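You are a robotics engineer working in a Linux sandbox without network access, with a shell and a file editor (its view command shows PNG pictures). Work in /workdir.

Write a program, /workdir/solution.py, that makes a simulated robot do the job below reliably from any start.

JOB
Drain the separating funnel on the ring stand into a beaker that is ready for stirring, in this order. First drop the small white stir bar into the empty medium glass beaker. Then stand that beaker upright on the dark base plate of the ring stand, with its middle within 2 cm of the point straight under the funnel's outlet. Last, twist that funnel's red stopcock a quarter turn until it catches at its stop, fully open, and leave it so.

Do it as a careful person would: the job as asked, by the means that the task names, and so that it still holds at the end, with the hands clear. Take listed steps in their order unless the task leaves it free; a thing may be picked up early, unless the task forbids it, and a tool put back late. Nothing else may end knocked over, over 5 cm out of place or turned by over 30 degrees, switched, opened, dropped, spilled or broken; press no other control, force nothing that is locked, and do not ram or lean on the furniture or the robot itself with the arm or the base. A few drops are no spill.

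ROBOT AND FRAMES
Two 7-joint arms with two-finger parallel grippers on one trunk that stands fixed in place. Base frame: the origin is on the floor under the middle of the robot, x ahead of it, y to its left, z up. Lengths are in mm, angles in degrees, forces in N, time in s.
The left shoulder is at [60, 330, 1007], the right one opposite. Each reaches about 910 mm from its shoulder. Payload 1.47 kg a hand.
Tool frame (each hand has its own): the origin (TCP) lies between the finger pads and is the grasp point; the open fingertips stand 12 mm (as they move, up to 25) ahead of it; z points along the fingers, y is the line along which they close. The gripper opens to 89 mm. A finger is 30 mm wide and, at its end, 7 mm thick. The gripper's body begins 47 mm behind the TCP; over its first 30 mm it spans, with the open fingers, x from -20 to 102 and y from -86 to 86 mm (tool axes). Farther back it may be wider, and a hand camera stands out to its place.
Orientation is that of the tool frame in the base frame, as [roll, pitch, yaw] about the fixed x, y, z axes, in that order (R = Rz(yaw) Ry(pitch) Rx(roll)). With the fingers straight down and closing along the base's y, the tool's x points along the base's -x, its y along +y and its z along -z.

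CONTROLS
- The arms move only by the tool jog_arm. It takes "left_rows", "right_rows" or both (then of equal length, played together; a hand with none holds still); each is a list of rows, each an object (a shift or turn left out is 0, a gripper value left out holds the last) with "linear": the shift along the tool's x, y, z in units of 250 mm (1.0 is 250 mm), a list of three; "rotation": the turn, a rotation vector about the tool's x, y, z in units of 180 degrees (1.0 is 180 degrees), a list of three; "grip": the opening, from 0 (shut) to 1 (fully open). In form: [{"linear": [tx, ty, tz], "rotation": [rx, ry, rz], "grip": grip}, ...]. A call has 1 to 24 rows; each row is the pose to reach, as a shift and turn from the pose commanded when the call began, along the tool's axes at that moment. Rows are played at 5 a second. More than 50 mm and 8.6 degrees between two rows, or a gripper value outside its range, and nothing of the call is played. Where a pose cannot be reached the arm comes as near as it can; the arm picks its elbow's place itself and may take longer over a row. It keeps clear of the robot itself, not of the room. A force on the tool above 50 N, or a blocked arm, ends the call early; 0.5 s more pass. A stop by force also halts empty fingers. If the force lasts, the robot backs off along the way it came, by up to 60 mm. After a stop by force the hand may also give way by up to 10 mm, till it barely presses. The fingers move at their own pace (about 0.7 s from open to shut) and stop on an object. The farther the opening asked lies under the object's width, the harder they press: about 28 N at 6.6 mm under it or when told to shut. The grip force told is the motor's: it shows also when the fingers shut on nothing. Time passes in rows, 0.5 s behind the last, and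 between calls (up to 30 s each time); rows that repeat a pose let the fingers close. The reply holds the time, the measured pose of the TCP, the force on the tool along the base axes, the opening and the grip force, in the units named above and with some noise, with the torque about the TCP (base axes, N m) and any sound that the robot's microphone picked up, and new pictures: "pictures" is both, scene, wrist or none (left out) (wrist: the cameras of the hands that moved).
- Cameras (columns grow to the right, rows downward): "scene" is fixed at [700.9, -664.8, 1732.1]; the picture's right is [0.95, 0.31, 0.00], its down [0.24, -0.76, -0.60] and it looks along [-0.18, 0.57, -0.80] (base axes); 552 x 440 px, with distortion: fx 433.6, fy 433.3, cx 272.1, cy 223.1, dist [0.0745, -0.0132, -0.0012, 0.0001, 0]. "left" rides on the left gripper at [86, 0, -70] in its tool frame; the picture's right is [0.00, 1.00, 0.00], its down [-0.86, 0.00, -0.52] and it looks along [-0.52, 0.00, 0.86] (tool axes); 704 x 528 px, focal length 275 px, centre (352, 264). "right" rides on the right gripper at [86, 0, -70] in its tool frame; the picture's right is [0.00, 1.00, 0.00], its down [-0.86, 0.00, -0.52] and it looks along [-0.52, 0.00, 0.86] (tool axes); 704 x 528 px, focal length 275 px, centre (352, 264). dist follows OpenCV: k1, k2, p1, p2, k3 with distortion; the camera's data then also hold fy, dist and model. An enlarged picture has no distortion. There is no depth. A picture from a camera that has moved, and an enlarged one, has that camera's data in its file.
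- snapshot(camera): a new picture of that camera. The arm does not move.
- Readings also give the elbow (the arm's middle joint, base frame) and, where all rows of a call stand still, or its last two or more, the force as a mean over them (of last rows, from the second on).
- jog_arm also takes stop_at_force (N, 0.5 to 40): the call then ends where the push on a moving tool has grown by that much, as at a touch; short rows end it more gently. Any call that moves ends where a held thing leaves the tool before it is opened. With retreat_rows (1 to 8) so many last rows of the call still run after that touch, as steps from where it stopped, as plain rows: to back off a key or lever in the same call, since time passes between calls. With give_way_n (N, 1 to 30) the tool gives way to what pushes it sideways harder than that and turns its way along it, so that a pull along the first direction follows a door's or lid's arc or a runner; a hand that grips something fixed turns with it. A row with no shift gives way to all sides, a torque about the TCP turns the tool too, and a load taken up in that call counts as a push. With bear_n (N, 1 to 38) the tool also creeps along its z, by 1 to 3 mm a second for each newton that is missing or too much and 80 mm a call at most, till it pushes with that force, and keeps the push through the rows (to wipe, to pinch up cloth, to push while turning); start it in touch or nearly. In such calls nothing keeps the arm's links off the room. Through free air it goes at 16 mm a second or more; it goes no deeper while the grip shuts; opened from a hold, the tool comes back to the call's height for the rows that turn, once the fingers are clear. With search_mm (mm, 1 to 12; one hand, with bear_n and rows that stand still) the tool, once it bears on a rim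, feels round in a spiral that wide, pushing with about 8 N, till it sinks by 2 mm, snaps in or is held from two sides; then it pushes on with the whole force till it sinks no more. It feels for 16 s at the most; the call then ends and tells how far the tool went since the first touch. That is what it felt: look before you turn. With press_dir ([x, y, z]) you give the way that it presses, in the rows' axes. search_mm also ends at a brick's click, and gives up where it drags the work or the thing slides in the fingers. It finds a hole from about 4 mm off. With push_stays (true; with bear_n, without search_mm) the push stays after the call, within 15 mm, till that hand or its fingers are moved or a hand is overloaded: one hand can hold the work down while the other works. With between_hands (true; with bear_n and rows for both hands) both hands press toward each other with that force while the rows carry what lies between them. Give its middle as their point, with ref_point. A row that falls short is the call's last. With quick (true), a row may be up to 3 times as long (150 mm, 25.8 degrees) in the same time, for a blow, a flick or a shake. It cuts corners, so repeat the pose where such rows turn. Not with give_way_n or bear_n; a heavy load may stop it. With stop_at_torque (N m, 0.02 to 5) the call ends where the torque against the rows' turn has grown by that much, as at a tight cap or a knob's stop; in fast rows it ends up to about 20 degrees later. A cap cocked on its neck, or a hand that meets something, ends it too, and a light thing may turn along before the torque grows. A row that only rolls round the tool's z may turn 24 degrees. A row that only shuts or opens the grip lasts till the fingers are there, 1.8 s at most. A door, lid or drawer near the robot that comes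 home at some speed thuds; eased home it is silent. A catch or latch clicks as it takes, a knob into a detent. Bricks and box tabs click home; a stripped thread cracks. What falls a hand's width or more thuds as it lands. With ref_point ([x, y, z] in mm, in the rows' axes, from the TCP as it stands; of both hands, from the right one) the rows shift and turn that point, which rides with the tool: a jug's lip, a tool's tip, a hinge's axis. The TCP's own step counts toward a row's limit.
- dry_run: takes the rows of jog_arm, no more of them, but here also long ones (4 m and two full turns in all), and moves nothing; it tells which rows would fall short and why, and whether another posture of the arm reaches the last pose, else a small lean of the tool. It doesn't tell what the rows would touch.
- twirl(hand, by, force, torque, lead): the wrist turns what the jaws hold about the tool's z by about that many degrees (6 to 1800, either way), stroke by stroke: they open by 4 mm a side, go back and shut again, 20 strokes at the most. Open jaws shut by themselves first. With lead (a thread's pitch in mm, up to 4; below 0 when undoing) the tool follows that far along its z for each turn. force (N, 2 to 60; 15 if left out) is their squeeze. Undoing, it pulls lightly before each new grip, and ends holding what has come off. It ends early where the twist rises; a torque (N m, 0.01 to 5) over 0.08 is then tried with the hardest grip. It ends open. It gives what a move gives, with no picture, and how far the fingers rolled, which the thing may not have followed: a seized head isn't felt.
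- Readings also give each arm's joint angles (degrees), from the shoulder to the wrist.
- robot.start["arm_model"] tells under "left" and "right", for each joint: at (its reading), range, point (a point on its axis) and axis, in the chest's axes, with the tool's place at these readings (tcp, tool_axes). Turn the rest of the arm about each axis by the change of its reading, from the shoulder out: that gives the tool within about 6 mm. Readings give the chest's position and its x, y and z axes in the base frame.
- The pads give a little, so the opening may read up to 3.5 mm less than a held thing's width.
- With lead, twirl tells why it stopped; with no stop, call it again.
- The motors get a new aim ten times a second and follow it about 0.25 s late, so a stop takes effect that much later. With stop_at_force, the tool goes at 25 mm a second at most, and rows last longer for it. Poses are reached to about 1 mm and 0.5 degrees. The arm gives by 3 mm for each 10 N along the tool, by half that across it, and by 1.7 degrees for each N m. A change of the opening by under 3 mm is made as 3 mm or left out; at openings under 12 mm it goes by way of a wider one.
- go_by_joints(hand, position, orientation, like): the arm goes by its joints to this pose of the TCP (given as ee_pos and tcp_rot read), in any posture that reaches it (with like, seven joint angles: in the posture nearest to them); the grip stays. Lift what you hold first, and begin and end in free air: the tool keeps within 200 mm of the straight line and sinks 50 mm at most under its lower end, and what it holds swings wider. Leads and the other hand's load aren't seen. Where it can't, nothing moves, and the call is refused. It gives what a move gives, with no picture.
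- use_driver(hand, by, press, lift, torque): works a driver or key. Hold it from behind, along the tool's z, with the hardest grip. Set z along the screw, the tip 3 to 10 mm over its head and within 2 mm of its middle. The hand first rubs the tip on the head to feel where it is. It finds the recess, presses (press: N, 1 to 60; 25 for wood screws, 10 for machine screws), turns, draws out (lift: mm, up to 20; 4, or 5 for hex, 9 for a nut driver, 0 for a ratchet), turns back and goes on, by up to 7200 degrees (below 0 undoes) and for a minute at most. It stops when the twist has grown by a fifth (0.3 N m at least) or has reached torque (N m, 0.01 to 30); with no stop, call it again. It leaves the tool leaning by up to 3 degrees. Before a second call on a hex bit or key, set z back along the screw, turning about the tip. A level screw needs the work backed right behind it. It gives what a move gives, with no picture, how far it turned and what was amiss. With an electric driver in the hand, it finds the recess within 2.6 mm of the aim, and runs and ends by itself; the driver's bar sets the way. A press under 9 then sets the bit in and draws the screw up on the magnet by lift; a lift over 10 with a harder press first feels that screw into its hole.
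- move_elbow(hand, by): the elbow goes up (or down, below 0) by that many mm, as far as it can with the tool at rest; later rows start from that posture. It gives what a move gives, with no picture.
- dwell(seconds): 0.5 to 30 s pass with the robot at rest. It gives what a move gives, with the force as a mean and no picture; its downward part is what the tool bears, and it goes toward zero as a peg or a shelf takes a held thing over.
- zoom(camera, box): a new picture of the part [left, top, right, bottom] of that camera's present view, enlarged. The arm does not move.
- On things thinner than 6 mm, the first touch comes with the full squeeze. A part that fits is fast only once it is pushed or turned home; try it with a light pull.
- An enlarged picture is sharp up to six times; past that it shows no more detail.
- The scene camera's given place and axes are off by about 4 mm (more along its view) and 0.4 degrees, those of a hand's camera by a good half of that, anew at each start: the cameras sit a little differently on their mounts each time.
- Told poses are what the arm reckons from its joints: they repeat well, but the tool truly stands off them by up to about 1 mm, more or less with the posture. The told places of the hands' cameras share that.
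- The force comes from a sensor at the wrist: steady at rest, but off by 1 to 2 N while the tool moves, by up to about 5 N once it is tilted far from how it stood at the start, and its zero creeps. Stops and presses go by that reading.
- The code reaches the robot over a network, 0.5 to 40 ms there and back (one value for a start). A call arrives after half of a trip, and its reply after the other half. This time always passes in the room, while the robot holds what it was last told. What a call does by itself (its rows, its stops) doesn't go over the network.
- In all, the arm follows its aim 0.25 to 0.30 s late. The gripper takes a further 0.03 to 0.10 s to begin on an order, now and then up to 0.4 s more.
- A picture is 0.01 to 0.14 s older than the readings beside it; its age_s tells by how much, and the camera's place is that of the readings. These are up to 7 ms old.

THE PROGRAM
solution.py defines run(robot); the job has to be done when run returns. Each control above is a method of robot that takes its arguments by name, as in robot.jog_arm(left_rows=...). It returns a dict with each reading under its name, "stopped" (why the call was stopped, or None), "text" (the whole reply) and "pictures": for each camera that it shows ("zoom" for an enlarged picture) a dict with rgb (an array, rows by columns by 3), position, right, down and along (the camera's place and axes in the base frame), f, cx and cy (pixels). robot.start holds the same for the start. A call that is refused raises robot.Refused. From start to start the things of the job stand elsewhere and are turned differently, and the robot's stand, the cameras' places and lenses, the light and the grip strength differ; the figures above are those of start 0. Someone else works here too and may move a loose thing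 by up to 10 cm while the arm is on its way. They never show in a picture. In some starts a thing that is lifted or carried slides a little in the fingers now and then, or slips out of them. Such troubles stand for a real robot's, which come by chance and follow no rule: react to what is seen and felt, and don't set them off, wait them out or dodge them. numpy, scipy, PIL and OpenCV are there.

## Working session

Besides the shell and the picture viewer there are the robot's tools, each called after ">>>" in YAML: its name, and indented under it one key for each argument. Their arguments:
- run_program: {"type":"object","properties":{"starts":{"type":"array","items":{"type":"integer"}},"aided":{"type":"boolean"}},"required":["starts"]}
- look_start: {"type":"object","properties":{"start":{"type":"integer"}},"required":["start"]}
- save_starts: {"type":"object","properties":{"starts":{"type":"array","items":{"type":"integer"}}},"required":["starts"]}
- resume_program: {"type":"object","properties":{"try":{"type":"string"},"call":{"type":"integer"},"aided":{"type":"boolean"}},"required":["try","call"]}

Start 0 reads:
time: 0.0
left_ee_pos: [457.8, 65.3, 1194.1]
left_tcp_rot: [-180.0, 0.1, 179.9]
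left_ft_force: [0.0, 0.0, 0.0]
left_ft_torque: [0.0, 0.0, 0.0]
left_gripper_width: 88.7
left_finger_force: 0.1
left_joint angles: [22.8, 6.1, 12.1, 71.8, -1.3, 102.1, -145.5]
left_elbow: [131.9, 288.1, 1293.2]
right_ee_pos: [334.1, -205.1, 1265.5]
right_tcp_rot: [179.9, 0.0, 179.9]
right_ft_force: [0.0, 0.0, 0.0]
right_ft_torque: [0.0, 0.0, 0.0]
right_gripper_width: 88.7
right_finger_force: 0.1
right_joint angles: [69.8, -25.0, -26.9, 85.7, -12.3, 116.3, -140.4]
right_elbow: [54.0, -415.2, 1292.0]
chest position: [0.0, 0.1, 1007.0]
chest axes: [[1.0, -0.0002, 0.0], [0.0002, 1.0, 0.0], [0.0, 0.0, 1.0]]
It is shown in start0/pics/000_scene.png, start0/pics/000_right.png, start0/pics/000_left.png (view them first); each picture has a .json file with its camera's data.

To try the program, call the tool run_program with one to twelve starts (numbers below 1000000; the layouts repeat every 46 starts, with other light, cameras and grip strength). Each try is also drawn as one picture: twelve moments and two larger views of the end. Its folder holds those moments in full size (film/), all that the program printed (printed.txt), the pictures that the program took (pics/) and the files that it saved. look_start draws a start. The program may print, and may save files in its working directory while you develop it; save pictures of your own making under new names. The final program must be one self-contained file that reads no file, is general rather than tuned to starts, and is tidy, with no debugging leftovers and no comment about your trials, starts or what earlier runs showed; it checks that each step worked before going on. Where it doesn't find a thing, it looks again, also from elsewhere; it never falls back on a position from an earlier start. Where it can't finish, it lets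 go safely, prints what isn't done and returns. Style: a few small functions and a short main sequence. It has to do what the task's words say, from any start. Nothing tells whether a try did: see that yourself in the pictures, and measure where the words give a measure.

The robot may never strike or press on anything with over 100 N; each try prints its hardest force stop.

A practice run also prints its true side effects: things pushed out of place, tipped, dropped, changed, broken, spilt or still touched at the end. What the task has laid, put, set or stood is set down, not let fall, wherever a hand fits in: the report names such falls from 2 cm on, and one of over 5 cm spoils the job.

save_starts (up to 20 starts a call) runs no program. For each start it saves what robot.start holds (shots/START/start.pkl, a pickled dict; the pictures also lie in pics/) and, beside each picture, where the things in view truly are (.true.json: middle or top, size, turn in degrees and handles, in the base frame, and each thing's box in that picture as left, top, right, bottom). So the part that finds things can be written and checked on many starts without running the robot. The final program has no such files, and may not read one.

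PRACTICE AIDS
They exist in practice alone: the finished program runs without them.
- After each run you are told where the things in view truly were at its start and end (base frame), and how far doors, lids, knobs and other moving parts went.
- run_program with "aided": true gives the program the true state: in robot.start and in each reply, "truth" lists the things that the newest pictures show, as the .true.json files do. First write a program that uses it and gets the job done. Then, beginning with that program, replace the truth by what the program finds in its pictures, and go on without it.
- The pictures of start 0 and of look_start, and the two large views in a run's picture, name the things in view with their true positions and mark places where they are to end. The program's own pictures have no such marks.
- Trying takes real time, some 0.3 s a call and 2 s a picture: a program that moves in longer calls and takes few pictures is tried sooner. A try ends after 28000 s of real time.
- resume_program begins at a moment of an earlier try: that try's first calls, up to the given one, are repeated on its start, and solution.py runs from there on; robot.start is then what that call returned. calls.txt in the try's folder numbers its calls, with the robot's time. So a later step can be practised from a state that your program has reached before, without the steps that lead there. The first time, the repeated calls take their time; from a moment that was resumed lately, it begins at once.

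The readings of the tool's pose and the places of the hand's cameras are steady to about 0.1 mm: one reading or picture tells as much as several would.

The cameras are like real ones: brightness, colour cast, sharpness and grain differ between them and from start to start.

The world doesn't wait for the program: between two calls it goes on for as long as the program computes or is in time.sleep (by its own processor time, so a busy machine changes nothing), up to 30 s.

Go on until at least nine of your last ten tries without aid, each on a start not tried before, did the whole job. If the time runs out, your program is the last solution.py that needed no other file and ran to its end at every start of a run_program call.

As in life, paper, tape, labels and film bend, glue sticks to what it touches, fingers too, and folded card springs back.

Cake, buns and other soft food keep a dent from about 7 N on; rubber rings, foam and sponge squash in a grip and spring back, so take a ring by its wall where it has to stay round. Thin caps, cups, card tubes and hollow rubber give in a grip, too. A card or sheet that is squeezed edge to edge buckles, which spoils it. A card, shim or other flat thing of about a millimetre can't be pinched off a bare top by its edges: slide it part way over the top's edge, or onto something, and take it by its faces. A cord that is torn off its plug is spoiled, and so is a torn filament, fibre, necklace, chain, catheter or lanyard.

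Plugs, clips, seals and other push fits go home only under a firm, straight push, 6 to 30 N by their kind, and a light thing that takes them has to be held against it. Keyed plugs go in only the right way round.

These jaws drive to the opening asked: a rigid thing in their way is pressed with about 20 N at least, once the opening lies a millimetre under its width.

```bash
cd /workdir; ls -laR . | head -50; for f in start0/pics/*.json; do echo $f; cat $f; echo; done; nproc; python3 -V; pip list 2>/dev/null
```

```text
.:
total 16
drwxr-xr-x  4 agent agent 4096 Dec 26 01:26 .
drwxr-xr-x 22 root  root  4096 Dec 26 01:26 ..
drwxr-xr-x  2 agent agent 4096 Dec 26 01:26 pics
drwxr-xr-x  3 agent agent 4096 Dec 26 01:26 start0

./pics:
total 8
drwxr-xr-x 2 agent agent 4096 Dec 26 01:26 .
drwxr-xr-x 4 agent agent 4096 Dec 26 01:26 ..

./start0:
total 12
drwxr-xr-x 3 agent agent 4096 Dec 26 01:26 .
drwxr-xr-x 4 agent agent 4096 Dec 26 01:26 ..
drwxr-xr-x 2 agent agent 4096 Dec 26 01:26 pics

./start0/pics:
total 1420
drwxr-xr-x 2 agent agent   4096 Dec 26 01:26 .
drwxr-xr-x 3 agent agent   4096 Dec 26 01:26 ..
-rw-r--r-- 1 agent agent    191 Jan  1  1970 000_left.json
-rw-r--r-- 1 agent agent 525929 Jan  1  1970 000_left.png
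-rw-r--r-- 1 agent agent    195 Jan  1  1970 000_right.json
-rw-r--r-- 1 agent agent 522367 Jan  1  1970 000_right.png
-rw-r--r-- 1 agent agent    275 Jan  1  1970 000_scene.json
-rw-r--r-- 1 agent agent 380405 Jan  1  1970 000_scene.png
start0/pics/000_left.json
{"position": [372.5, 66.4, 1263.0], "right": [0.0036, 1.0, -0.0003], "down": [0.855, -0.003, 0.5186], "along": [0.5186, -0.0021, -0.855], "f": 274.8, "cx": 352.0, "cy": 264.0, "age_s": 0.019}
start0/pics/000_right.json
{"position": [248.7, -205.3, 1335.8], "right": [0.0025, 1.0, 0.0008], "down": [0.8554, -0.0025, 0.5178], "along": [0.5178, -0.0006, -0.8554], "f": 274.8, "cx": 352.0, "cy": 264.0, "age_s": 0.032}
start0/pics/000_scene.json
{"position": [700.9, -664.8, 1732.1], "right": [0.9522, 0.3054, 0.0], "down": [0.2443, -0.7619, -0.5998], "along": [-0.1832, 0.5712, -0.8001], "f": 433.6, "cx": 272.1, "cy": 223.1, "fy": 433.3, "dist": [0.0745, -0.0132, -0.0012, 0.0001, 0], "model": "radial", "age_s": 0.113}
2
Python 3.13.15
```

View /workdir/start0/pics/000_scene.png

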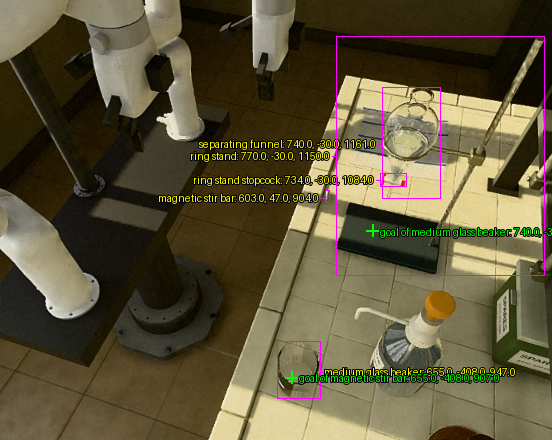

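View /workdir/start0/pics/000_left.png

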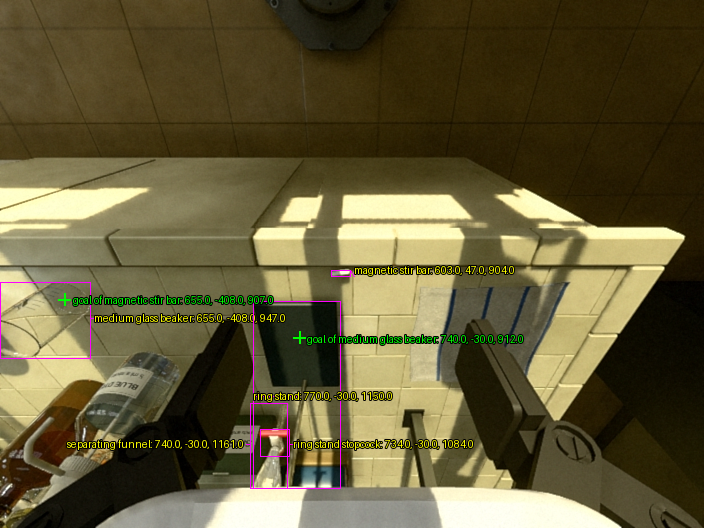

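View /workdir/start0/pics/000_right.png

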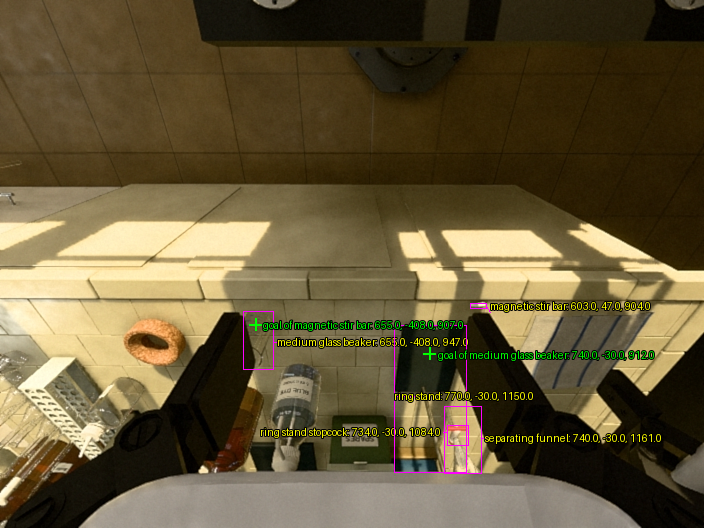

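>>> save_starts:
  starts: [0,1,2,3,4,5,6,7,8,9,10,11,12,13,14,15,16,17,18,19]

```text
shots/0: start.pkl, pics/000_scene.true.json, pics/000_right.true.json, pics/000_left.true.json
shots/1: start.pkl, pics/000_scene.true.json, pics/000_right.true.json, pics/000_left.true.json
shots/2: start.pkl, pics/000_scene.true.json, pics/000_right.true.json, pics/000_left.true.json
shots/3: start.pkl, pics/000_scene.true.json, pics/000_right.true.json, pics/000_left.true.json
shots/4: start.pkl, pics/000_scene.true.json, pics/000_right.true.json, pics/000_left.true.json
shots/5: start.pkl, pics/000_scene.true.json, pics/000_right.true.json, pics/000_left.true.json
shots/6: start.pkl, pics/000_scene.true.json, pics/000_right.true.json, pics/000_left.true.json
shots/7: start.pkl, pics/000_scene.true.json, pics/000_right.true.json, pics/000_left.true.json
shots/8: start.pkl, pics/000_scene.true.json, pics/000_right.true.json, pics/000_left.true.json
shots/9: start.pkl, pics/000_scene.true.json, pics/000_right.true.json, pics/000_left.true.json
shots/10: start.pkl, pics/000_scene.true.json, pics/000_right.true.json, pics/000_left.true.json
shots/11: start.pkl, pics/000_scene.true.json, pics/000_right.true.json, pics/000_left.true.json
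shots/12: start.pkl, pics/000_scene.true.json, pics/000_right.true.json, pics/000_left.true.json
shots/13: start.pkl, pics/000_scene.true.json, pics/000_right.true.json, pics/000_left.true.json
shots/14: start.pkl, pics/000_scene.true.json, pics/000_right.true.json, pics/000_left.true.json
shots/15: start.pkl, pics/000_scene.true.json, pics/000_right.true.json, pics/000_left.true.json
shots/16: start.pkl, pics/000_scene.true.json, pics/000_right.true.json, pics/000_left.true.json
shots/17: start.pkl, pics/000_scene.true.json, pics/000_right.true.json, pics/000_left.true.json
shots/18: start.pkl, pics/000_scene.true.json, pics/000_right.true.json, pics/000_left.true.json
shots/19: start.pkl, pics/000_scene.true.json, pics/000_right.true.json, pics/000_left.true.json
```

>>> look_start:
  start: 1

```text
time: 0.0
left_ee_pos: [376.0, 110.1, 1194.0]
left_tcp_rot: [179.9, 0.1, 180.0]
left_ft_force: [0.0, 0.0, 0.0]
left_ft_torque: [0.0, 0.0, 0.0]
left_gripper_width: 88.9
left_finger_force: 0.1
left_joint angles: [46.3, -13.2, -9.2, 92.9, -2.2, 100.1, -143.1]
left_elbow: [54.9, 348.0, 1304.0]
right_ee_pos: [347.0, -181.6, 1222.3]
right_tcp_rot: [180.0, 0.0, -180.0]
right_ft_force: [0.0, 0.0, 0.0]
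right_ft_torque: [0.0, 0.0, 0.0]
right_gripper_width: 88.9
right_finger_force: 0.0
right_joint angles: [65.7, -25.2, -24.7, 95.2, -10.8, 107.6, -140.2]
right_elbow: [45.9, -412.8, 1292.1]
chest position: [0.0, 0.1, 1007.0]
chest axes: [[1.0, -0.0002, 0.0], [0.0002, 1.0, 0.0], [0.0, 0.0, 1.0]]
pictures: runs/002_start1/pics/000_scene.png, runs/002_start1/pics/000_right.png, runs/002_start1/pics/000_left.png
```

```bash
cd /workdir; ls shots/0 shots/0/pics; cat shots/0/pics/000_scene.true.json; python3 -c "
import pickle,pprint
d=pickle.load(open('shots/0/start.pkl','rb'))
for k,v in d.items():
    if k=='pictures':
        for c,p in v.items(): print(c,{a:(b.shape if a=='rgb' else b) for a,b in p.items()})
    else: print(k); pprint.pprint(v,width=200)
import cv2,scipy,numpy; print(cv2.__version__,scipy.__version__,numpy.__version__)
"; python3 -c "import torch" ; python3 -c "import sklearn"; python3 -c "import matplotlib"; which gcc g++ cc; free -g
```

```text
shots/0:
pics
start.pkl

shots/0/pics:
000_left.json
000_left.png
000_left.true.json
000_right.json
000_right.png
000_right.true.json
000_scene.json
000_scene.png
000_scene.true.json
{"time_s": 0.0, "things": [{"name": "magnetic stir bar", "centre": [603.0, 47.0, 904.0], "size": [30.0, 9.0, 9.0], "yaw": -82.0, "tilt": 0, "foot_top_z": [900.0, 909.0], "box": [325, 190, 329, 201]}, {"name": "medium glass beaker", "centre": [655.0, -408.0, 947.0], "size": [72.0, 72.0, 94.0], "yaw": -79.0, "tilt": 0, "foot_top_z": [900.0, 994.0], "box": [277, 341, 320, 398]}, {"name": "ring stand base", "top": [740.0, -30.0, 912.0], "size": [120.0, 120.0], "yaw": -90.0}, {"name": "ring stand stopcock", "centre": [734.0, -30.0, 1084.0], "handles": [[720.0, -30.0, 1084.0]], "moves": "turns", "axis": [1.0, 0.0, 0.0], "pivot": [740.0, -30.0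, 1084.0], "now": 0.0, "shut_open": [0.0, 90.0], "box": [380, 173, 406, 186]}, {"name": "separating funnel", "centre": [740.0, -30.0, 1161.0], "size": [91.0, 86.0, 255.0], "yaw": 0.0, "tilt": 0, "foot_top_z": [1034.0, 1289.0], "box": [382, 87, 440, 198]}, {"name": "ring stand", "centre": [770.0, -30.0, 1150.0], "size": [140.0, 220.0, 500.0], "yaw": -90.0, "tilt": 0, "foot_top_z": [900.0, 1400.0], "box": [336, 36, 544, 275]}]}stopped
None
text
('time: 0.0\n'
 'left_ee_pos: [457.8, 65.3, 1194.1]\n'
 'left_tcp_rot: [-180.0, 0.1, 179.9]\n'
 'left_ft_force: [0.0, 0.0, 0.0]\n'
 'left_ft_torque: [0.0, 0.0, 0.0]\n'
 'left_gripper_width: 88.7\n'
 'left_finger_force: 0.1\n'
 'left_joint angles: [22.8, 6.1, 12.1, 71.8, -1.3, 102.1, -145.5]\n'
 'left_elbow: [131.9, 288.1, 1293.2]\n'
 'right_ee_pos: [334.1, -205.1, 1265.5]\n'
 'right_tcp_rot: [179.9, 0.0, 179.9]\n'
 'right_ft_force: [0.0, 0.0, 0.0]\n'
 'right_ft_torque: [0.0, 0.0, 0.0]\n'
 'right_gripper_width: 88.7\n'
 'right_finger_force: 0.1\n'
 'right_joint angles: [69.8, -25.0, -26.9, 85.7, -12.3, 116.3, -140.4]\n'
 'right_elbow: [54.0, -415.2, 1292.0]\n'
 'chest position: [0.0, 0.1, 1007.0]\n'
 'chest axes: [[1.0, -0.0002, 0.0], [0.0002, 1.0, 0.0], [0.0, 0.0, 1.0]]')
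time
0.0
left_ee_pos
[457.8, 65.3, 1194.1]
left_tcp_rot
[-180.0, 0.1, 179.9]
left_ft_force
[0.0, 0.0, 0.0]
left_ft_torque
[0.0, 0.0, 0.0]
left_gripper_width
88.7
left_finger_force
0.1
left_joint angles
[22.8, 6.1, 12.1, 71.8, -1.3, 102.1, -145.5]
left_elbow
[131.9, 288.1, 1293.2]
right_ee_pos
[334.1, -205.1, 1265.5]
right_tcp_rot
[179.9, 0.0, 179.9]
right_ft_force
[0.0, 0.0, 0.0]
right_ft_torque
[0.0, 0.0, 0.0]
right_gripper_width
88.7
right_finger_force
0.1
right_joint angles
[69.8, -25.0, -26.9, 85.7, -12.3, 116.3, -140.4]
right_elbow
[54.0, -415.2, 1292.0]
chest position
[0.0, 0.1, 1007.0]
chest axes
[[1.0, -0.0002, 0.0], [0.0002, 1.0, 0.0], [0.0, 0.0, 1.0]]
scene {'position': array([ 700.9, -664.8, 1732.1]), 'right': array([0.9522, 0.3054, 0.    ]), 'down': array([ 0.2443, -0.7619, -0.5998]), 'along': array([-0.1832,  0.5712, -0.8001]), 'f': 433.6, 'cx': 272.1, 'cy': 223.1, 'fy': 433.3, 'dist': array([ 0.0745, -0.0132, -0.0012,  0.0001,  0.    ]), 'model': 'radial', 'age_s': 0.113, 'rgb': (440, 552, 3)}
right {'position': array([ 248.7, -205.3, 1335.8]), 'right': array([2.5e-03, 1.0e+00, 8.0e-04]), 'down': array([ 0.8554, -0.0025,  0.5178]), 'along': array([ 5.178e-01, -6.000e-04, -8.554e-01]), 'f': 274.8, 'cx': 352.0, 'cy': 264.0, 'age_s': 0.032, 'rgb': (528, 704, 3)}
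left {'position': array([ 372.5,   66.4, 1263. ]), 'right': array([ 3.6e-03,  1.0e+00, -3.0e-04]), 'down': array([ 0.855 , -0.003 ,  0.5186]), 'along': array([ 0.5186, -0.0021, -0.855 ]), 'f': 274.8, 'cx': 352.0, 'cy': 264.0, 'age_s': 0.019, 'rgb': (528, 704, 3)}
arm_model
{'left': {'at': [22.83, 6.14, 12.09, 71.83, -1.35, 102.1, -145.54],
          'axis': [[0.0, 0.0, -1.0], [0.388, 0.9217, 0.0], [-0.0987, 0.0415, -0.9943], [0.5713, 0.8205, -0.0224], [-0.8049, 0.5547, -0.2106], [0.5674, 0.8235, 0.0005], [-0.0011, 0.0001, 1.0]],
          'point': [[60.0, 330.0, 0.0], [60.0, 330.0, 0.0], [88.9, 317.8, 291.3], [131.7, 287.9, 285.8], [395.0, 108.6, 433.7], [395.0, 108.6, 433.7], [457.6, 65.5, 336.8]],
          'range': [[-175.0, 175.0], [-116.0, 118.0], [-175.0, 175.0], [-3.0, 181.0], [-175.0, 175.0], [-95.0, 178.0], [-175.0, 175.0]],
          'slides': [False, False, False, False, False, False, False],
          'tcp': [457.8, 65.5, 187.0],
          'tool_axes': [[-1.0, 0.0018, -0.0011], [0.0018, 1.0, -0.0001], [0.0011, -0.0001, -1.0]]},
 'right': {'at': [69.83, -25.03, -26.94, 85.68, -12.32, 116.33, -140.4],
           'axis': [[0.0, 0.0, 1.0], [-0.9387, 0.3448, 0.0], [-0.1458, -0.3971, 0.9061], [-0.6953, 0.6927, 0.1917], [0.6908, 0.5705, 0.4443], [-0.6369, 0.7709, 0.0005], [0.0003, 0.0009, -1.0]],
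           'point': [[60.0, -330.0, 0.0], [60.0, -330.0, 0.0], [17.3, -446.3, 265.5], [54.2, -414.7, 285.3], [275.4, -253.6, 505.3], [275.4, -253.6, 505.3], [334.1, -205.1, 408.3]],
           'range': [[-175.0, 175.0], [-116.0, 118.0], [-175.0, 175.0], [-3.0, 181.0], [-175.0, 175.0], [-95.0, 178.0], [-175.0, 175.0]],
           'slides': [False, False, False, False, False, False, False],
           'tcp': [334.1, -204.9, 258.5],
           'tool_axes': [[-1.0, 0.0007, -0.0003], [0.0007, 1.0, 0.0009], [0.0003, 0.0009, -1.0]]}}
4.12.0 1.16.1 2.3.5
               total        used        free      shared  buff/cache   available
Mem:               3           0           3           0           0           3
Swap:              0           0           0Traceback (most recent call last):
  File "<string>", line 1, in <module>
    import torch
ModuleNotFoundError: No module named 'torch'
Traceback (most recent call last):
  File "<string>", line 1, in <module>
    import sklearn
ModuleNotFoundError: No module named 'sklearn'
Traceback (most recent call last):
  File "<string>", line 1, in <module>
    import matplotlib
ModuleNotFoundError: No module named 'matplotlib'
which: no gcc in (/usr/local/sbin:/usr/local/bin:/usr/sbin:/usr/bin:/sbin:/bin)
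which: no g++ in (/usr/local/sbin:/usr/local/bin:/usr/sbin:/usr/bin:/sbin:/bin)
which: no cc in (/usr/local/sbin:/usr/local/bin:/usr/sbin:/usr/bin:/sbin:/bin)
```

>>> save_starts:
  starts: [20,21,22,23,24,25,26,27,28,29,30,31,32,33,34,35,36,37,38,39]

```text
shots/20: start.pkl, pics/000_scene.true.json, pics/000_right.true.json, pics/000_left.true.json
shots/21: start.pkl, pics/000_scene.true.json, pics/000_right.true.json, pics/000_left.true.json
shots/22: start.pkl, pics/000_scene.true.json, pics/000_right.true.json, pics/000_left.true.json
shots/23: start.pkl, pics/000_scene.true.json, pics/000_right.true.json, pics/000_left.true.json
shots/24: start.pkl, pics/000_scene.true.json, pics/000_right.true.json, pics/000_left.true.json
shots/25: start.pkl, pics/000_scene.true.json, pics/000_right.true.json, pics/000_left.true.json
shots/26: start.pkl, pics/000_scene.true.json, pics/000_right.true.json, pics/000_left.true.json
shots/27: start.pkl, pics/000_scene.true.json, pics/000_right.true.json, pics/000_left.true.json
shots/28: start.pkl, pics/000_scene.true.json, pics/000_right.true.json, pics/000_left.true.json
shots/29: start.pkl, pics/000_scene.true.json, pics/000_right.true.json, pics/000_left.true.json
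shots/30: start.pkl, pics/000_scene.true.json, pics/000_right.true.json, pics/000_left.true.json
shots/31: start.pkl, pics/000_scene.true.json, pics/000_right.true.json, pics/000_left.true.json
shots/32: start.pkl, pics/000_scene.true.json, pics/000_right.true.json, pics/000_left.true.json
shots/33: start.pkl, pics/000_scene.true.json, pics/000_right.true.json, pics/000_left.true.json
shots/34: start.pkl, pics/000_scene.true.json, pics/000_right.true.json, pics/000_left.true.json
shots/35: start.pkl, pics/000_scene.true.json, pics/000_right.true.json, pics/000_left.true.json
shots/36: start.pkl, pics/000_scene.true.json, pics/000_right.true.json, pics/000_left.true.json
shots/37: start.pkl, pics/000_scene.true.json, pics/000_right.true.json, pics/000_left.true.json
shots/38: start.pkl, pics/000_scene.true.json, pics/000_right.true.json, pics/000_left.true.json
shots/39: start.pkl, pics/000_scene.true.json, pics/000_right.true.json, pics/000_left.true.json
```

>>> save_starts:
  starts: [40,41,42,43,44,45,46,47,48,49,50,51,52,53,54,55,56,57,58,59]

```text
shots/40: start.pkl, pics/000_scene.true.json, pics/000_right.true.json, pics/000_left.true.json
shots/41: start.pkl, pics/000_scene.true.json, pics/000_right.true.json, pics/000_left.true.json
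shots/42: start.pkl, pics/000_scene.true.json, pics/000_right.true.json, pics/000_left.true.json
shots/43: start.pkl, pics/000_scene.true.json, pics/000_right.true.json, pics/000_left.true.json
shots/44: start.pkl, pics/000_scene.true.json, pics/000_right.true.json, pics/000_left.true.json
shots/45: start.pkl, pics/000_scene.true.json, pics/000_right.true.json, pics/000_left.true.json
shots/46: start.pkl, pics/000_scene.true.json, pics/000_right.true.json, pics/000_left.true.json
shots/47: start.pkl, pics/000_scene.true.json, pics/000_right.true.json, pics/000_left.true.json
shots/48: start.pkl, pics/000_scene.true.json, pics/000_right.true.json, pics/000_left.true.json
shots/49: start.pkl, pics/000_scene.true.json, pics/000_right.true.json, pics/000_left.true.json
shots/50: start.pkl, pics/000_scene.true.json, pics/000_right.true.json, pics/000_left.true.json
shots/51: start.pkl, pics/000_scene.true.json, pics/000_right.true.json, pics/000_left.true.json
shots/52: start.pkl, pics/000_scene.true.json, pics/000_right.true.json, pics/000_left.true.json
shots/53: start.pkl, pics/000_scene.true.json, pics/000_right.true.json, pics/000_left.true.json
shots/54: start.pkl, pics/000_scene.true.json, pics/000_right.true.json, pics/000_left.true.json
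shots/55: start.pkl, pics/000_scene.true.json, pics/000_right.true.json, pics/000_left.true.json
shots/56: start.pkl, pics/000_scene.true.json, pics/000_right.true.json, pics/000_left.true.json
shots/57: start.pkl, pics/000_scene.true.json, pics/000_right.true.json, pics/000_left.true.json
shots/58: start.pkl, pics/000_scene.true.json, pics/000_right.true.json, pics/000_left.true.json
shots/59: start.pkl, pics/000_scene.true.json, pics/000_right.true.json, pics/000_left.true.json
```

```bash
cd /workdir; cat > tab.py <<'E'
import json,pickle,glob,numpy as np
def truth(s):
    T={}
    for c in ['scene','left','right']:
        try:
            for t in json.load(open(f'shots/{s}/pics/000_{c}.true.json'))['things']: T.setdefault(t['name'],t)
        except FileNotFoundError: pass
    return T
if __name__=='__main__':
  names=set()
  for s in range(60):
    T=truth(s); names|=set(T)
    d=pickle.load(open(f'shots/{s}/start.pkl','rb'))
    g=lambda n,k:T.get(n,{}).get(k)
    I=lambda v:None if v is None else [int(x) for x in v]
    print(s,'bar',I(g('magnetic stir bar','centre')),g('magnetic stir bar','yaw'),'bk',I(g('medium glass beaker','centre')),g('medium glass beaker','yaw'),'base',I(g('ring stand base','top')),g('ring stand base','yaw'),'hd',I(g('ring stand stopcock','handles')[0]),g('ring stand stopcock','axis'),'cam',I(d['pictures']['scene']['position']),I(d['chest position']))
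  print(names)
  for n in names: print(n,{str((truth(s).get(n,{}).get('size'),truth(s).get(n,{}).get('shut_open'))) for s in range(60)})
E
python3 tab.py
python3 -c "
import cv2,numpy as np
for k in range(4):
    ims=[cv2.putText(cv2.imread(f'shots/{s}/pics/000_scene.png'),str(s),(5,25),0,1,(0,255,255),2) for s in range(k*12,k*12+12)]
    cv2.imwrite(f'pics/m{k}.png',np.vstack([np.hstack(ims[i*4:i*4+4]) for i in range(3)]))
"
```

```text
0 bar [603, 47, 904] -82.0 bk [655, -408, 947] -79.0 base [740, -30, 912] -90.0 hd [720, -30, 1084] [1.0, 0.0, 0.0] cam [700, -664, 1732] [0, 0, 1007]
1 bar [627, 209, 904] 135.0 bk [666, -152, 947] -60.0 base [690, 20, 912] -90.0 hd [670, 20, 1084] [1.0, 0.0, 0.0] cam [634, -624, 1517] [0, 0, 1007]
2 bar [584, 207, 904] 94.0 bk [612, -214, 947] 145.0 base [690, 20, 912] -90.0 hd [670, 20, 1084] [1.0, 0.0, 0.0] cam [679, -511, 1698] [0, 0, 1007]
3 bar [718, 118, 904] -152.0 bk [678, -382, 947] -137.0 base [740, 20, 912] -90.0 hd [720, 20, 1084] [1.0, 0.0, 0.0] cam [449, 492, 1630] [0, 0, 1007]
4 bar [809, 175, 904] 129.0 bk [708, -120, 947] 117.0 base [740, 70, 912] -90.0 hd [720, 70, 1084] [1.0, 0.0, 0.0] cam [748, -484, 1739] [0, 0, 1007]
5 bar [622, 184, 904] -42.0 bk [695, -131, 947] -167.0 base [740, 70, 912] -90.0 hd [720, 70, 1084] [1.0, 0.0, 0.0] cam [602, -613, 1576] [0, 0, 1006]
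6 bar [657, 79, 904] -27.0 bk [771, -144, 947] -88.0 base [790, 20, 912] -90.0 hd [770, 20, 1084] [1.0, 0.0, 0.0] cam [996, -712, 1956] [0, 0, 1006]
7 bar [616, 118, 904] -139.0 bk [655, -242, 947] 107.0 base [740, 20, 912] -90.0 hd [720, 20, 1084] [1.0, 0.0, 0.0] cam [811, 333, 1719] [0, 0, 1007]
8 bar [651, 365, 904] -76.0 bk [680, -184, 947] -126.0 base [790, 20, 912] -90.0 hd [770, 20, 1084] [1.0, 0.0, 0.0] cam [721, -526, 1670] [0, 0, 1006]
9 bar [618, 196, 904] -110.0 bk [639, -293, 947] 52.0 base [740, 20, 912] -90.0 hd [720, 20, 1084] [1.0, 0.0, 0.0] cam [422, -524, 1757] [0, 0, 1007]
10 bar [668, 202, 904] -28.0 bk [644, -116, 947] -170.0 base [740, 20, 912] -90.0 hd [720, 20, 1084] [1.0, 0.0, 0.0] cam [760, -447, 1710] [0, 0, 1007]
11 bar [896, 183, 904] -130.0 bk [756, -136, 947] 73.0 base [790, 20, 912] -90.0 hd [770, 20, 1084] [1.0, 0.0, 0.0] cam [562, 664, 1659] [0, 0, 1006]
12 bar [704, 207, 904] -41.0 bk [652, -260, 947] -172.0 base [740, 70, 912] -90.0 hd [720, 70, 1084] [1.0, 0.0, 0.0] cam [835, -625, 1602] [0, 0, 1007]
13 bar [609, 268, 904] -68.0 bk [742, -74, 947] 146.0 base [740, 70, 912] -90.0 hd [720, 70, 1084] [1.0, 0.0, 0.0] cam [831, -546, 2053] [0, 0, 1006]
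14 bar [620, 118, 904] 54.0 bk [652, -304, 947] -43.0 base [740, 20, 912] -90.0 hd [720, 20, 1084] [1.0, 0.0, 0.0] cam [640, -1001, 1816] [0, 0, 1007]
15 bar [566, 69, 904] 159.0 bk [707, -155, 947] -91.0 base [690, 20, 912] -90.0 hd [670, 20, 1084] [1.0, 0.0, 0.0] cam [769, -495, 1647] [0, 0, 1007]
16 bar [878, 119, 904] 93.0 bk [687, -202, 947] -94.0 base [740, 20, 912] -90.0 hd [720, 20, 1084] [1.0, 0.0, 0.0] cam [882, -738, 2029] [0, 0, 1007]
17 bar [897, 213, 904] -59.0 bk [836, -73, 947] -49.0 base [790, 70, 912] -90.0 hd [770, 70, 1084] [1.0, 0.0, 0.0] cam [775, -575, 1600] [0, 0, 1007]
18 bar [711, 123, 904] -136.0 bk [635, -345, 947] 170.0 base [740, 20, 912] -90.0 hd [720, 20, 1084] [1.0, 0.0, 0.0] cam [713, 555, 1548] [0, 0, 1006]
19 bar [657, 206, 904] -72.0 bk [783, -149, 947] 56.0 base [740, 20, 912] -90.0 hd [720, 20, 1084] [1.0, 0.0, 0.0] cam [266, 377, 1787] [0, 0, 1007]
20 bar [678, 228, 904] 4.0 bk [631, -127, 947] -159.0 base [740, 70, 912] -90.0 hd [720, 70, 1084] [1.0, 0.0, 0.0] cam [293, 943, 1579] [0, 0, 1007]
21 bar [750, 175, 904] 139.0 bk [769, -132, 947] 95.0 base [740, 20, 912] -90.0 hd [720, 20, 1084] [1.0, 0.0, 0.0] cam [1194, 1037, 1768] [0, 0, 1007]
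22 bar [661, 344, 904] -98.0 bk [692, -277, 947] 51.0 base [790, 20, 912] -90.0 hd [770, 20, 1084] [1.0, 0.0, 0.0] cam [749, 735, 1555] [0, 0, 1007]
23 bar [696, 145, 904] 172.0 bk [752, -191, 947] 105.0 base [740, -30, 912] -90.0 hd [720, -30, 1084] [1.0, 0.0, 0.0] cam [589, -798, 1967] [0, 0, 1007]
24 bar [818, 204, 904] 161.0 bk [624, -335, 947] 27.0 base [740, 20, 912] -90.0 hd [720, 20, 1084] [1.0, 0.0, 0.0] cam [858, -619, 1774] [0, 0, 1007]
25 bar [653, 72, 904] 146.0 bk [773, -184, 947] 155.0 base [740, -30, 912] -90.0 hd [720, -30, 1084] [1.0, 0.0, 0.0] cam [913, -968, 1665] [0, 0, 1007]
26 bar [881, 204, 904] 45.0 bk [627, -76, 947] 87.0 base [740, 70, 912] -90.0 hd [720, 70, 1084] [1.0, 0.0, 0.0] cam [761, 632, 1706] [0, 0, 1007]
27 bar [809, 133, 904] 87.0 bk [771, -136, 947] -113.0 base [740, 20, 912] -90.0 hd [720, 20, 1084] [1.0, 0.0, 0.0] cam [832, -431, 1748] [0, 0, 1007]
28 bar [606, 361, 904] 125.0 bk [743, -133, 947] -93.0 base [740, 20, 912] -90.0 hd [720, 20, 1084] [1.0, 0.0, 0.0] cam [1008, 671, 1506] [0, 0, 1007]
29 bar [607, 389, 904] -31.0 bk [627, -128, 947] 10.0 base [740, 70, 912] -90.0 hd [720, 70, 1084] [1.0, 0.0, 0.0] cam [693, 741, 1604] [0, 0, 1007]
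30 bar [575, 52, 904] 109.0 bk [696, -196, 947] -161.0 base [690, -30, 912] -90.0 hd [670, -30, 1084] [1.0, 0.0, 0.0] cam [495, -696, 1568] [0, 0, 1007]
31 bar [631, -66, 904] 53.0 bk [777, -136, 947] -101.0 base [740, 20, 912] -90.0 hd [720, 20, 1084] [1.0, 0.0, 0.0] cam [760, -528, 1721] [0, 0, 1006]
32 bar [696, 103, 904] 108.0 bk [637, -335, 947] -104.0 base [740, -30, 912] -90.0 hd [720, -30, 1084] [1.0, 0.0, 0.0] cam [986, -932, 1810] [0, 0, 1007]
33 bar [624, 183, 904] 61.0 bk [675, -231, 947] 87.0 base [740, 20, 912] -90.0 hd [720, 20, 1084] [1.0, 0.0, 0.0] cam [704, -558, 1663] [0, 0, 1006]
34 bar [556, 199, 904] -67.0 bk [599, -203, 947] 13.0 base [690, 20, 912] -90.0 hd [670, 20, 1084] [1.0, 0.0, 0.0] cam [556, -563, 1650] [0, 0, 1007]
35 bar [735, 156, 904] 137.0 bk [625, -349, 947] 0.0 base [690, 20, 912] -90.0 hd [670, 20, 1084] [1.0, 0.0, 0.0] cam [774, -564, 1782] [0, 0, 1007]
36 bar [656, -7, 904] 38.0 bk [739, -144, 947] 24.0 base [790, 20, 912] -90.0 hd [770, 20, 1084] [1.0, 0.0, 0.0] cam [881, -394, 1740] [0, 0, 1006]
37 bar [671, -34, 904] 57.0 bk [722, -212, 947] -93.0 base [790, -30, 912] -90.0 hd [770, -30, 1084] [1.0, 0.0, 0.0] cam [690, -1069, 1696] [0, 0, 1006]
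38 bar [629, 58, 904] -170.0 bk [654, -278, 947] -113.0 base [740, 20, 912] -90.0 hd [720, 20, 1084] [1.0, 0.0, 0.0] cam [850, 336, 1692] [0, 0, 1007]
39 bar [670, 87, 904] -16.0 bk [752, -85, 947] 101.0 base [790, 70, 912] -90.0 hd [770, 70, 1084] [1.0, 0.0, 0.0] cam [1013, -341, 1695] [0, 0, 1007]
40 bar [602, 98, 904] -63.0 bk [668, -240, 947] 125.0 base [740, -30, 912] -90.0 hd [720, -30, 1084] [1.0, 0.0, 0.0] cam [648, -558, 1734] [0, 0, 1006]
41 bar [844, 199, 904] 144.0 bk [629, -249, 947] 159.0 base [740, 20, 912] -90.0 hd [720, 20, 1084] [1.0, 0.0, 0.0] cam [810, 758, 1779] [0, 0, 1006]
42 bar [757, 170, 904] -33.0 bk [654, -312, 947] -96.0 base [690, 70, 912] -90.0 hd [670, 70, 1084] [1.0, 0.0, 0.0] cam [667, 402, 1799] [0, 0, 1006]
43 bar [799, 228, 904] -98.0 bk [739, -108, 947] 89.0 base [740, 70, 912] -90.0 hd [720, 70, 1084] [1.0, 0.0, 0.0] cam [627, -569, 1653] [0, 0, 1007]
44 bar [554, 171, 904] -121.0 bk [585, -288, 947] -27.0 base [690, 20, 912] -90.0 hd [670, 20, 1084] [1.0, 0.0, 0.0] cam [676, -747, 1515] [0, 0, 1007]
45 bar [815, 178, 904] 14.0 bk [591, -112, 947] 98.0 base [690, 20, 912] -90.0 hd [670, 20, 1084] [1.0, 0.0, 0.0] cam [639, -577, 1685] [0, 0, 1006]
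46 bar [603, 47, 904] -82.0 bk [655, -408, 947] -79.0 base [740, -30, 912] -90.0 hd [720, -30, 1084] [1.0, 0.0, 0.0] cam [679, -842, 1535] [0, 0, 1006]
47 bar [627, 209, 904] 135.0 bk [666, -152, 947] -60.0 base [690, 20, 912] -90.0 hd [670, 20, 1084] [1.0, 0.0, 0.0] cam [980, -370, 1592] [0, 0, 1006]
48 bar [584, 207, 904] 94.0 bk [612, -214, 947] 145.0 base [690, 20, 912] -90.0 hd [670, 20, 1084] [1.0, 0.0, 0.0] cam [773, -625, 1541] [0, 0, 1006]
49 bar [718, 118, 904] -152.0 bk [678, -382, 947] -137.0 base [740, 20, 912] -90.0 hd [720, 20, 1084] [1.0, 0.0, 0.0] cam [767, 377, 1719] [0, 0, 1006]
50 bar [809, 175, 904] 129.0 bk [708, -120, 947] 117.0 base [740, 70, 912] -90.0 hd [720, 70, 1084] [1.0, 0.0, 0.0] cam [619, 1053, 2037] [0, 0, 1007]
51 bar [622, 184, 904] -42.0 bk [695, -131, 947] -167.0 base [740, 70, 912] -90.0 hd [720, 70, 1084] [1.0, 0.0, 0.0] cam [658, 466, 1735] [0, 0, 1007]
52 bar [657, 79, 904] -27.0 bk [771, -144, 947] -88.0 base [790, 20, 912] -90.0 hd [770, 20, 1084] [1.0, 0.0, 0.0] cam [901, -545, 1627] [0, 0, 1007]
53 bar [616, 118, 904] -139.0 bk [655, -242, 947] 107.0 base [740, 20, 912] -90.0 hd [720, 20, 1084] [1.0, 0.0, 0.0] cam [492, 484, 1678] [0, 0, 1006]
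54 bar [651, 365, 904] -76.0 bk [680, -184, 947] -126.0 base [790, 20, 912] -90.0 hd [770, 20, 1084] [1.0, 0.0, 0.0] cam [372, -387, 1798] [0, 0, 1006]
55 bar [618, 196, 904] -110.0 bk [639, -293, 947] 52.0 base [740, 20, 912] -90.0 hd [720, 20, 1084] [1.0, 0.0, 0.0] cam [320, -530, 1821] [0, 0, 1007]
56 bar [668, 202, 904] -28.0 bk [644, -116, 947] -170.0 base [740, 20, 912] -90.0 hd [720, 20, 1084] [1.0, 0.0, 0.0] cam [668, 978, 1732] [0, 0, 1006]
57 bar [896, 183, 904] -130.0 bk [756, -136, 947] 73.0 base [790, 20, 912] -90.0 hd [770, 20, 1084] [1.0, 0.0, 0.0] cam [238, -268, 1862] [0, 0, 1007]
58 bar [704, 207, 904] -41.0 bk [652, -260, 947] -172.0 base [740, 70, 912] -90.0 hd [720, 70, 1084] [1.0, 0.0, 0.0] cam [694, 499, 1708] [0, 0, 1007]
59 bar [609, 268, 904] -68.0 bk [742, -74, 947] 146.0 base [740, 70, 912] -90.0 hd [720, 70, 1084] [1.0, 0.0, 0.0] cam [656, -719, 1933] [0, 0, 1006]
{'medium glass beaker', 'separating funnel', 'ring stand stopcock', 'magnetic stir bar', 'dispenser piston', 'ring stand', 'ring stand base'}
medium glass beaker {'([72.0, 72.0, 94.0], None)'}
separating funnel {'([91.0, 86.0, 255.0], None)', '(None, None)'}
ring stand stopcock {'(None, [0.0, 90.0])'}
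magnetic stir bar {'([30.0, 9.0, 9.0], None)'}
dispenser piston {'(None, None)', '(None, [0.0, 30.0])'}
ring stand {'(None, None)', '([140.0, 220.0, 500.0], None)'}
ring stand base {'([120.0, 120.0], None)'}
```

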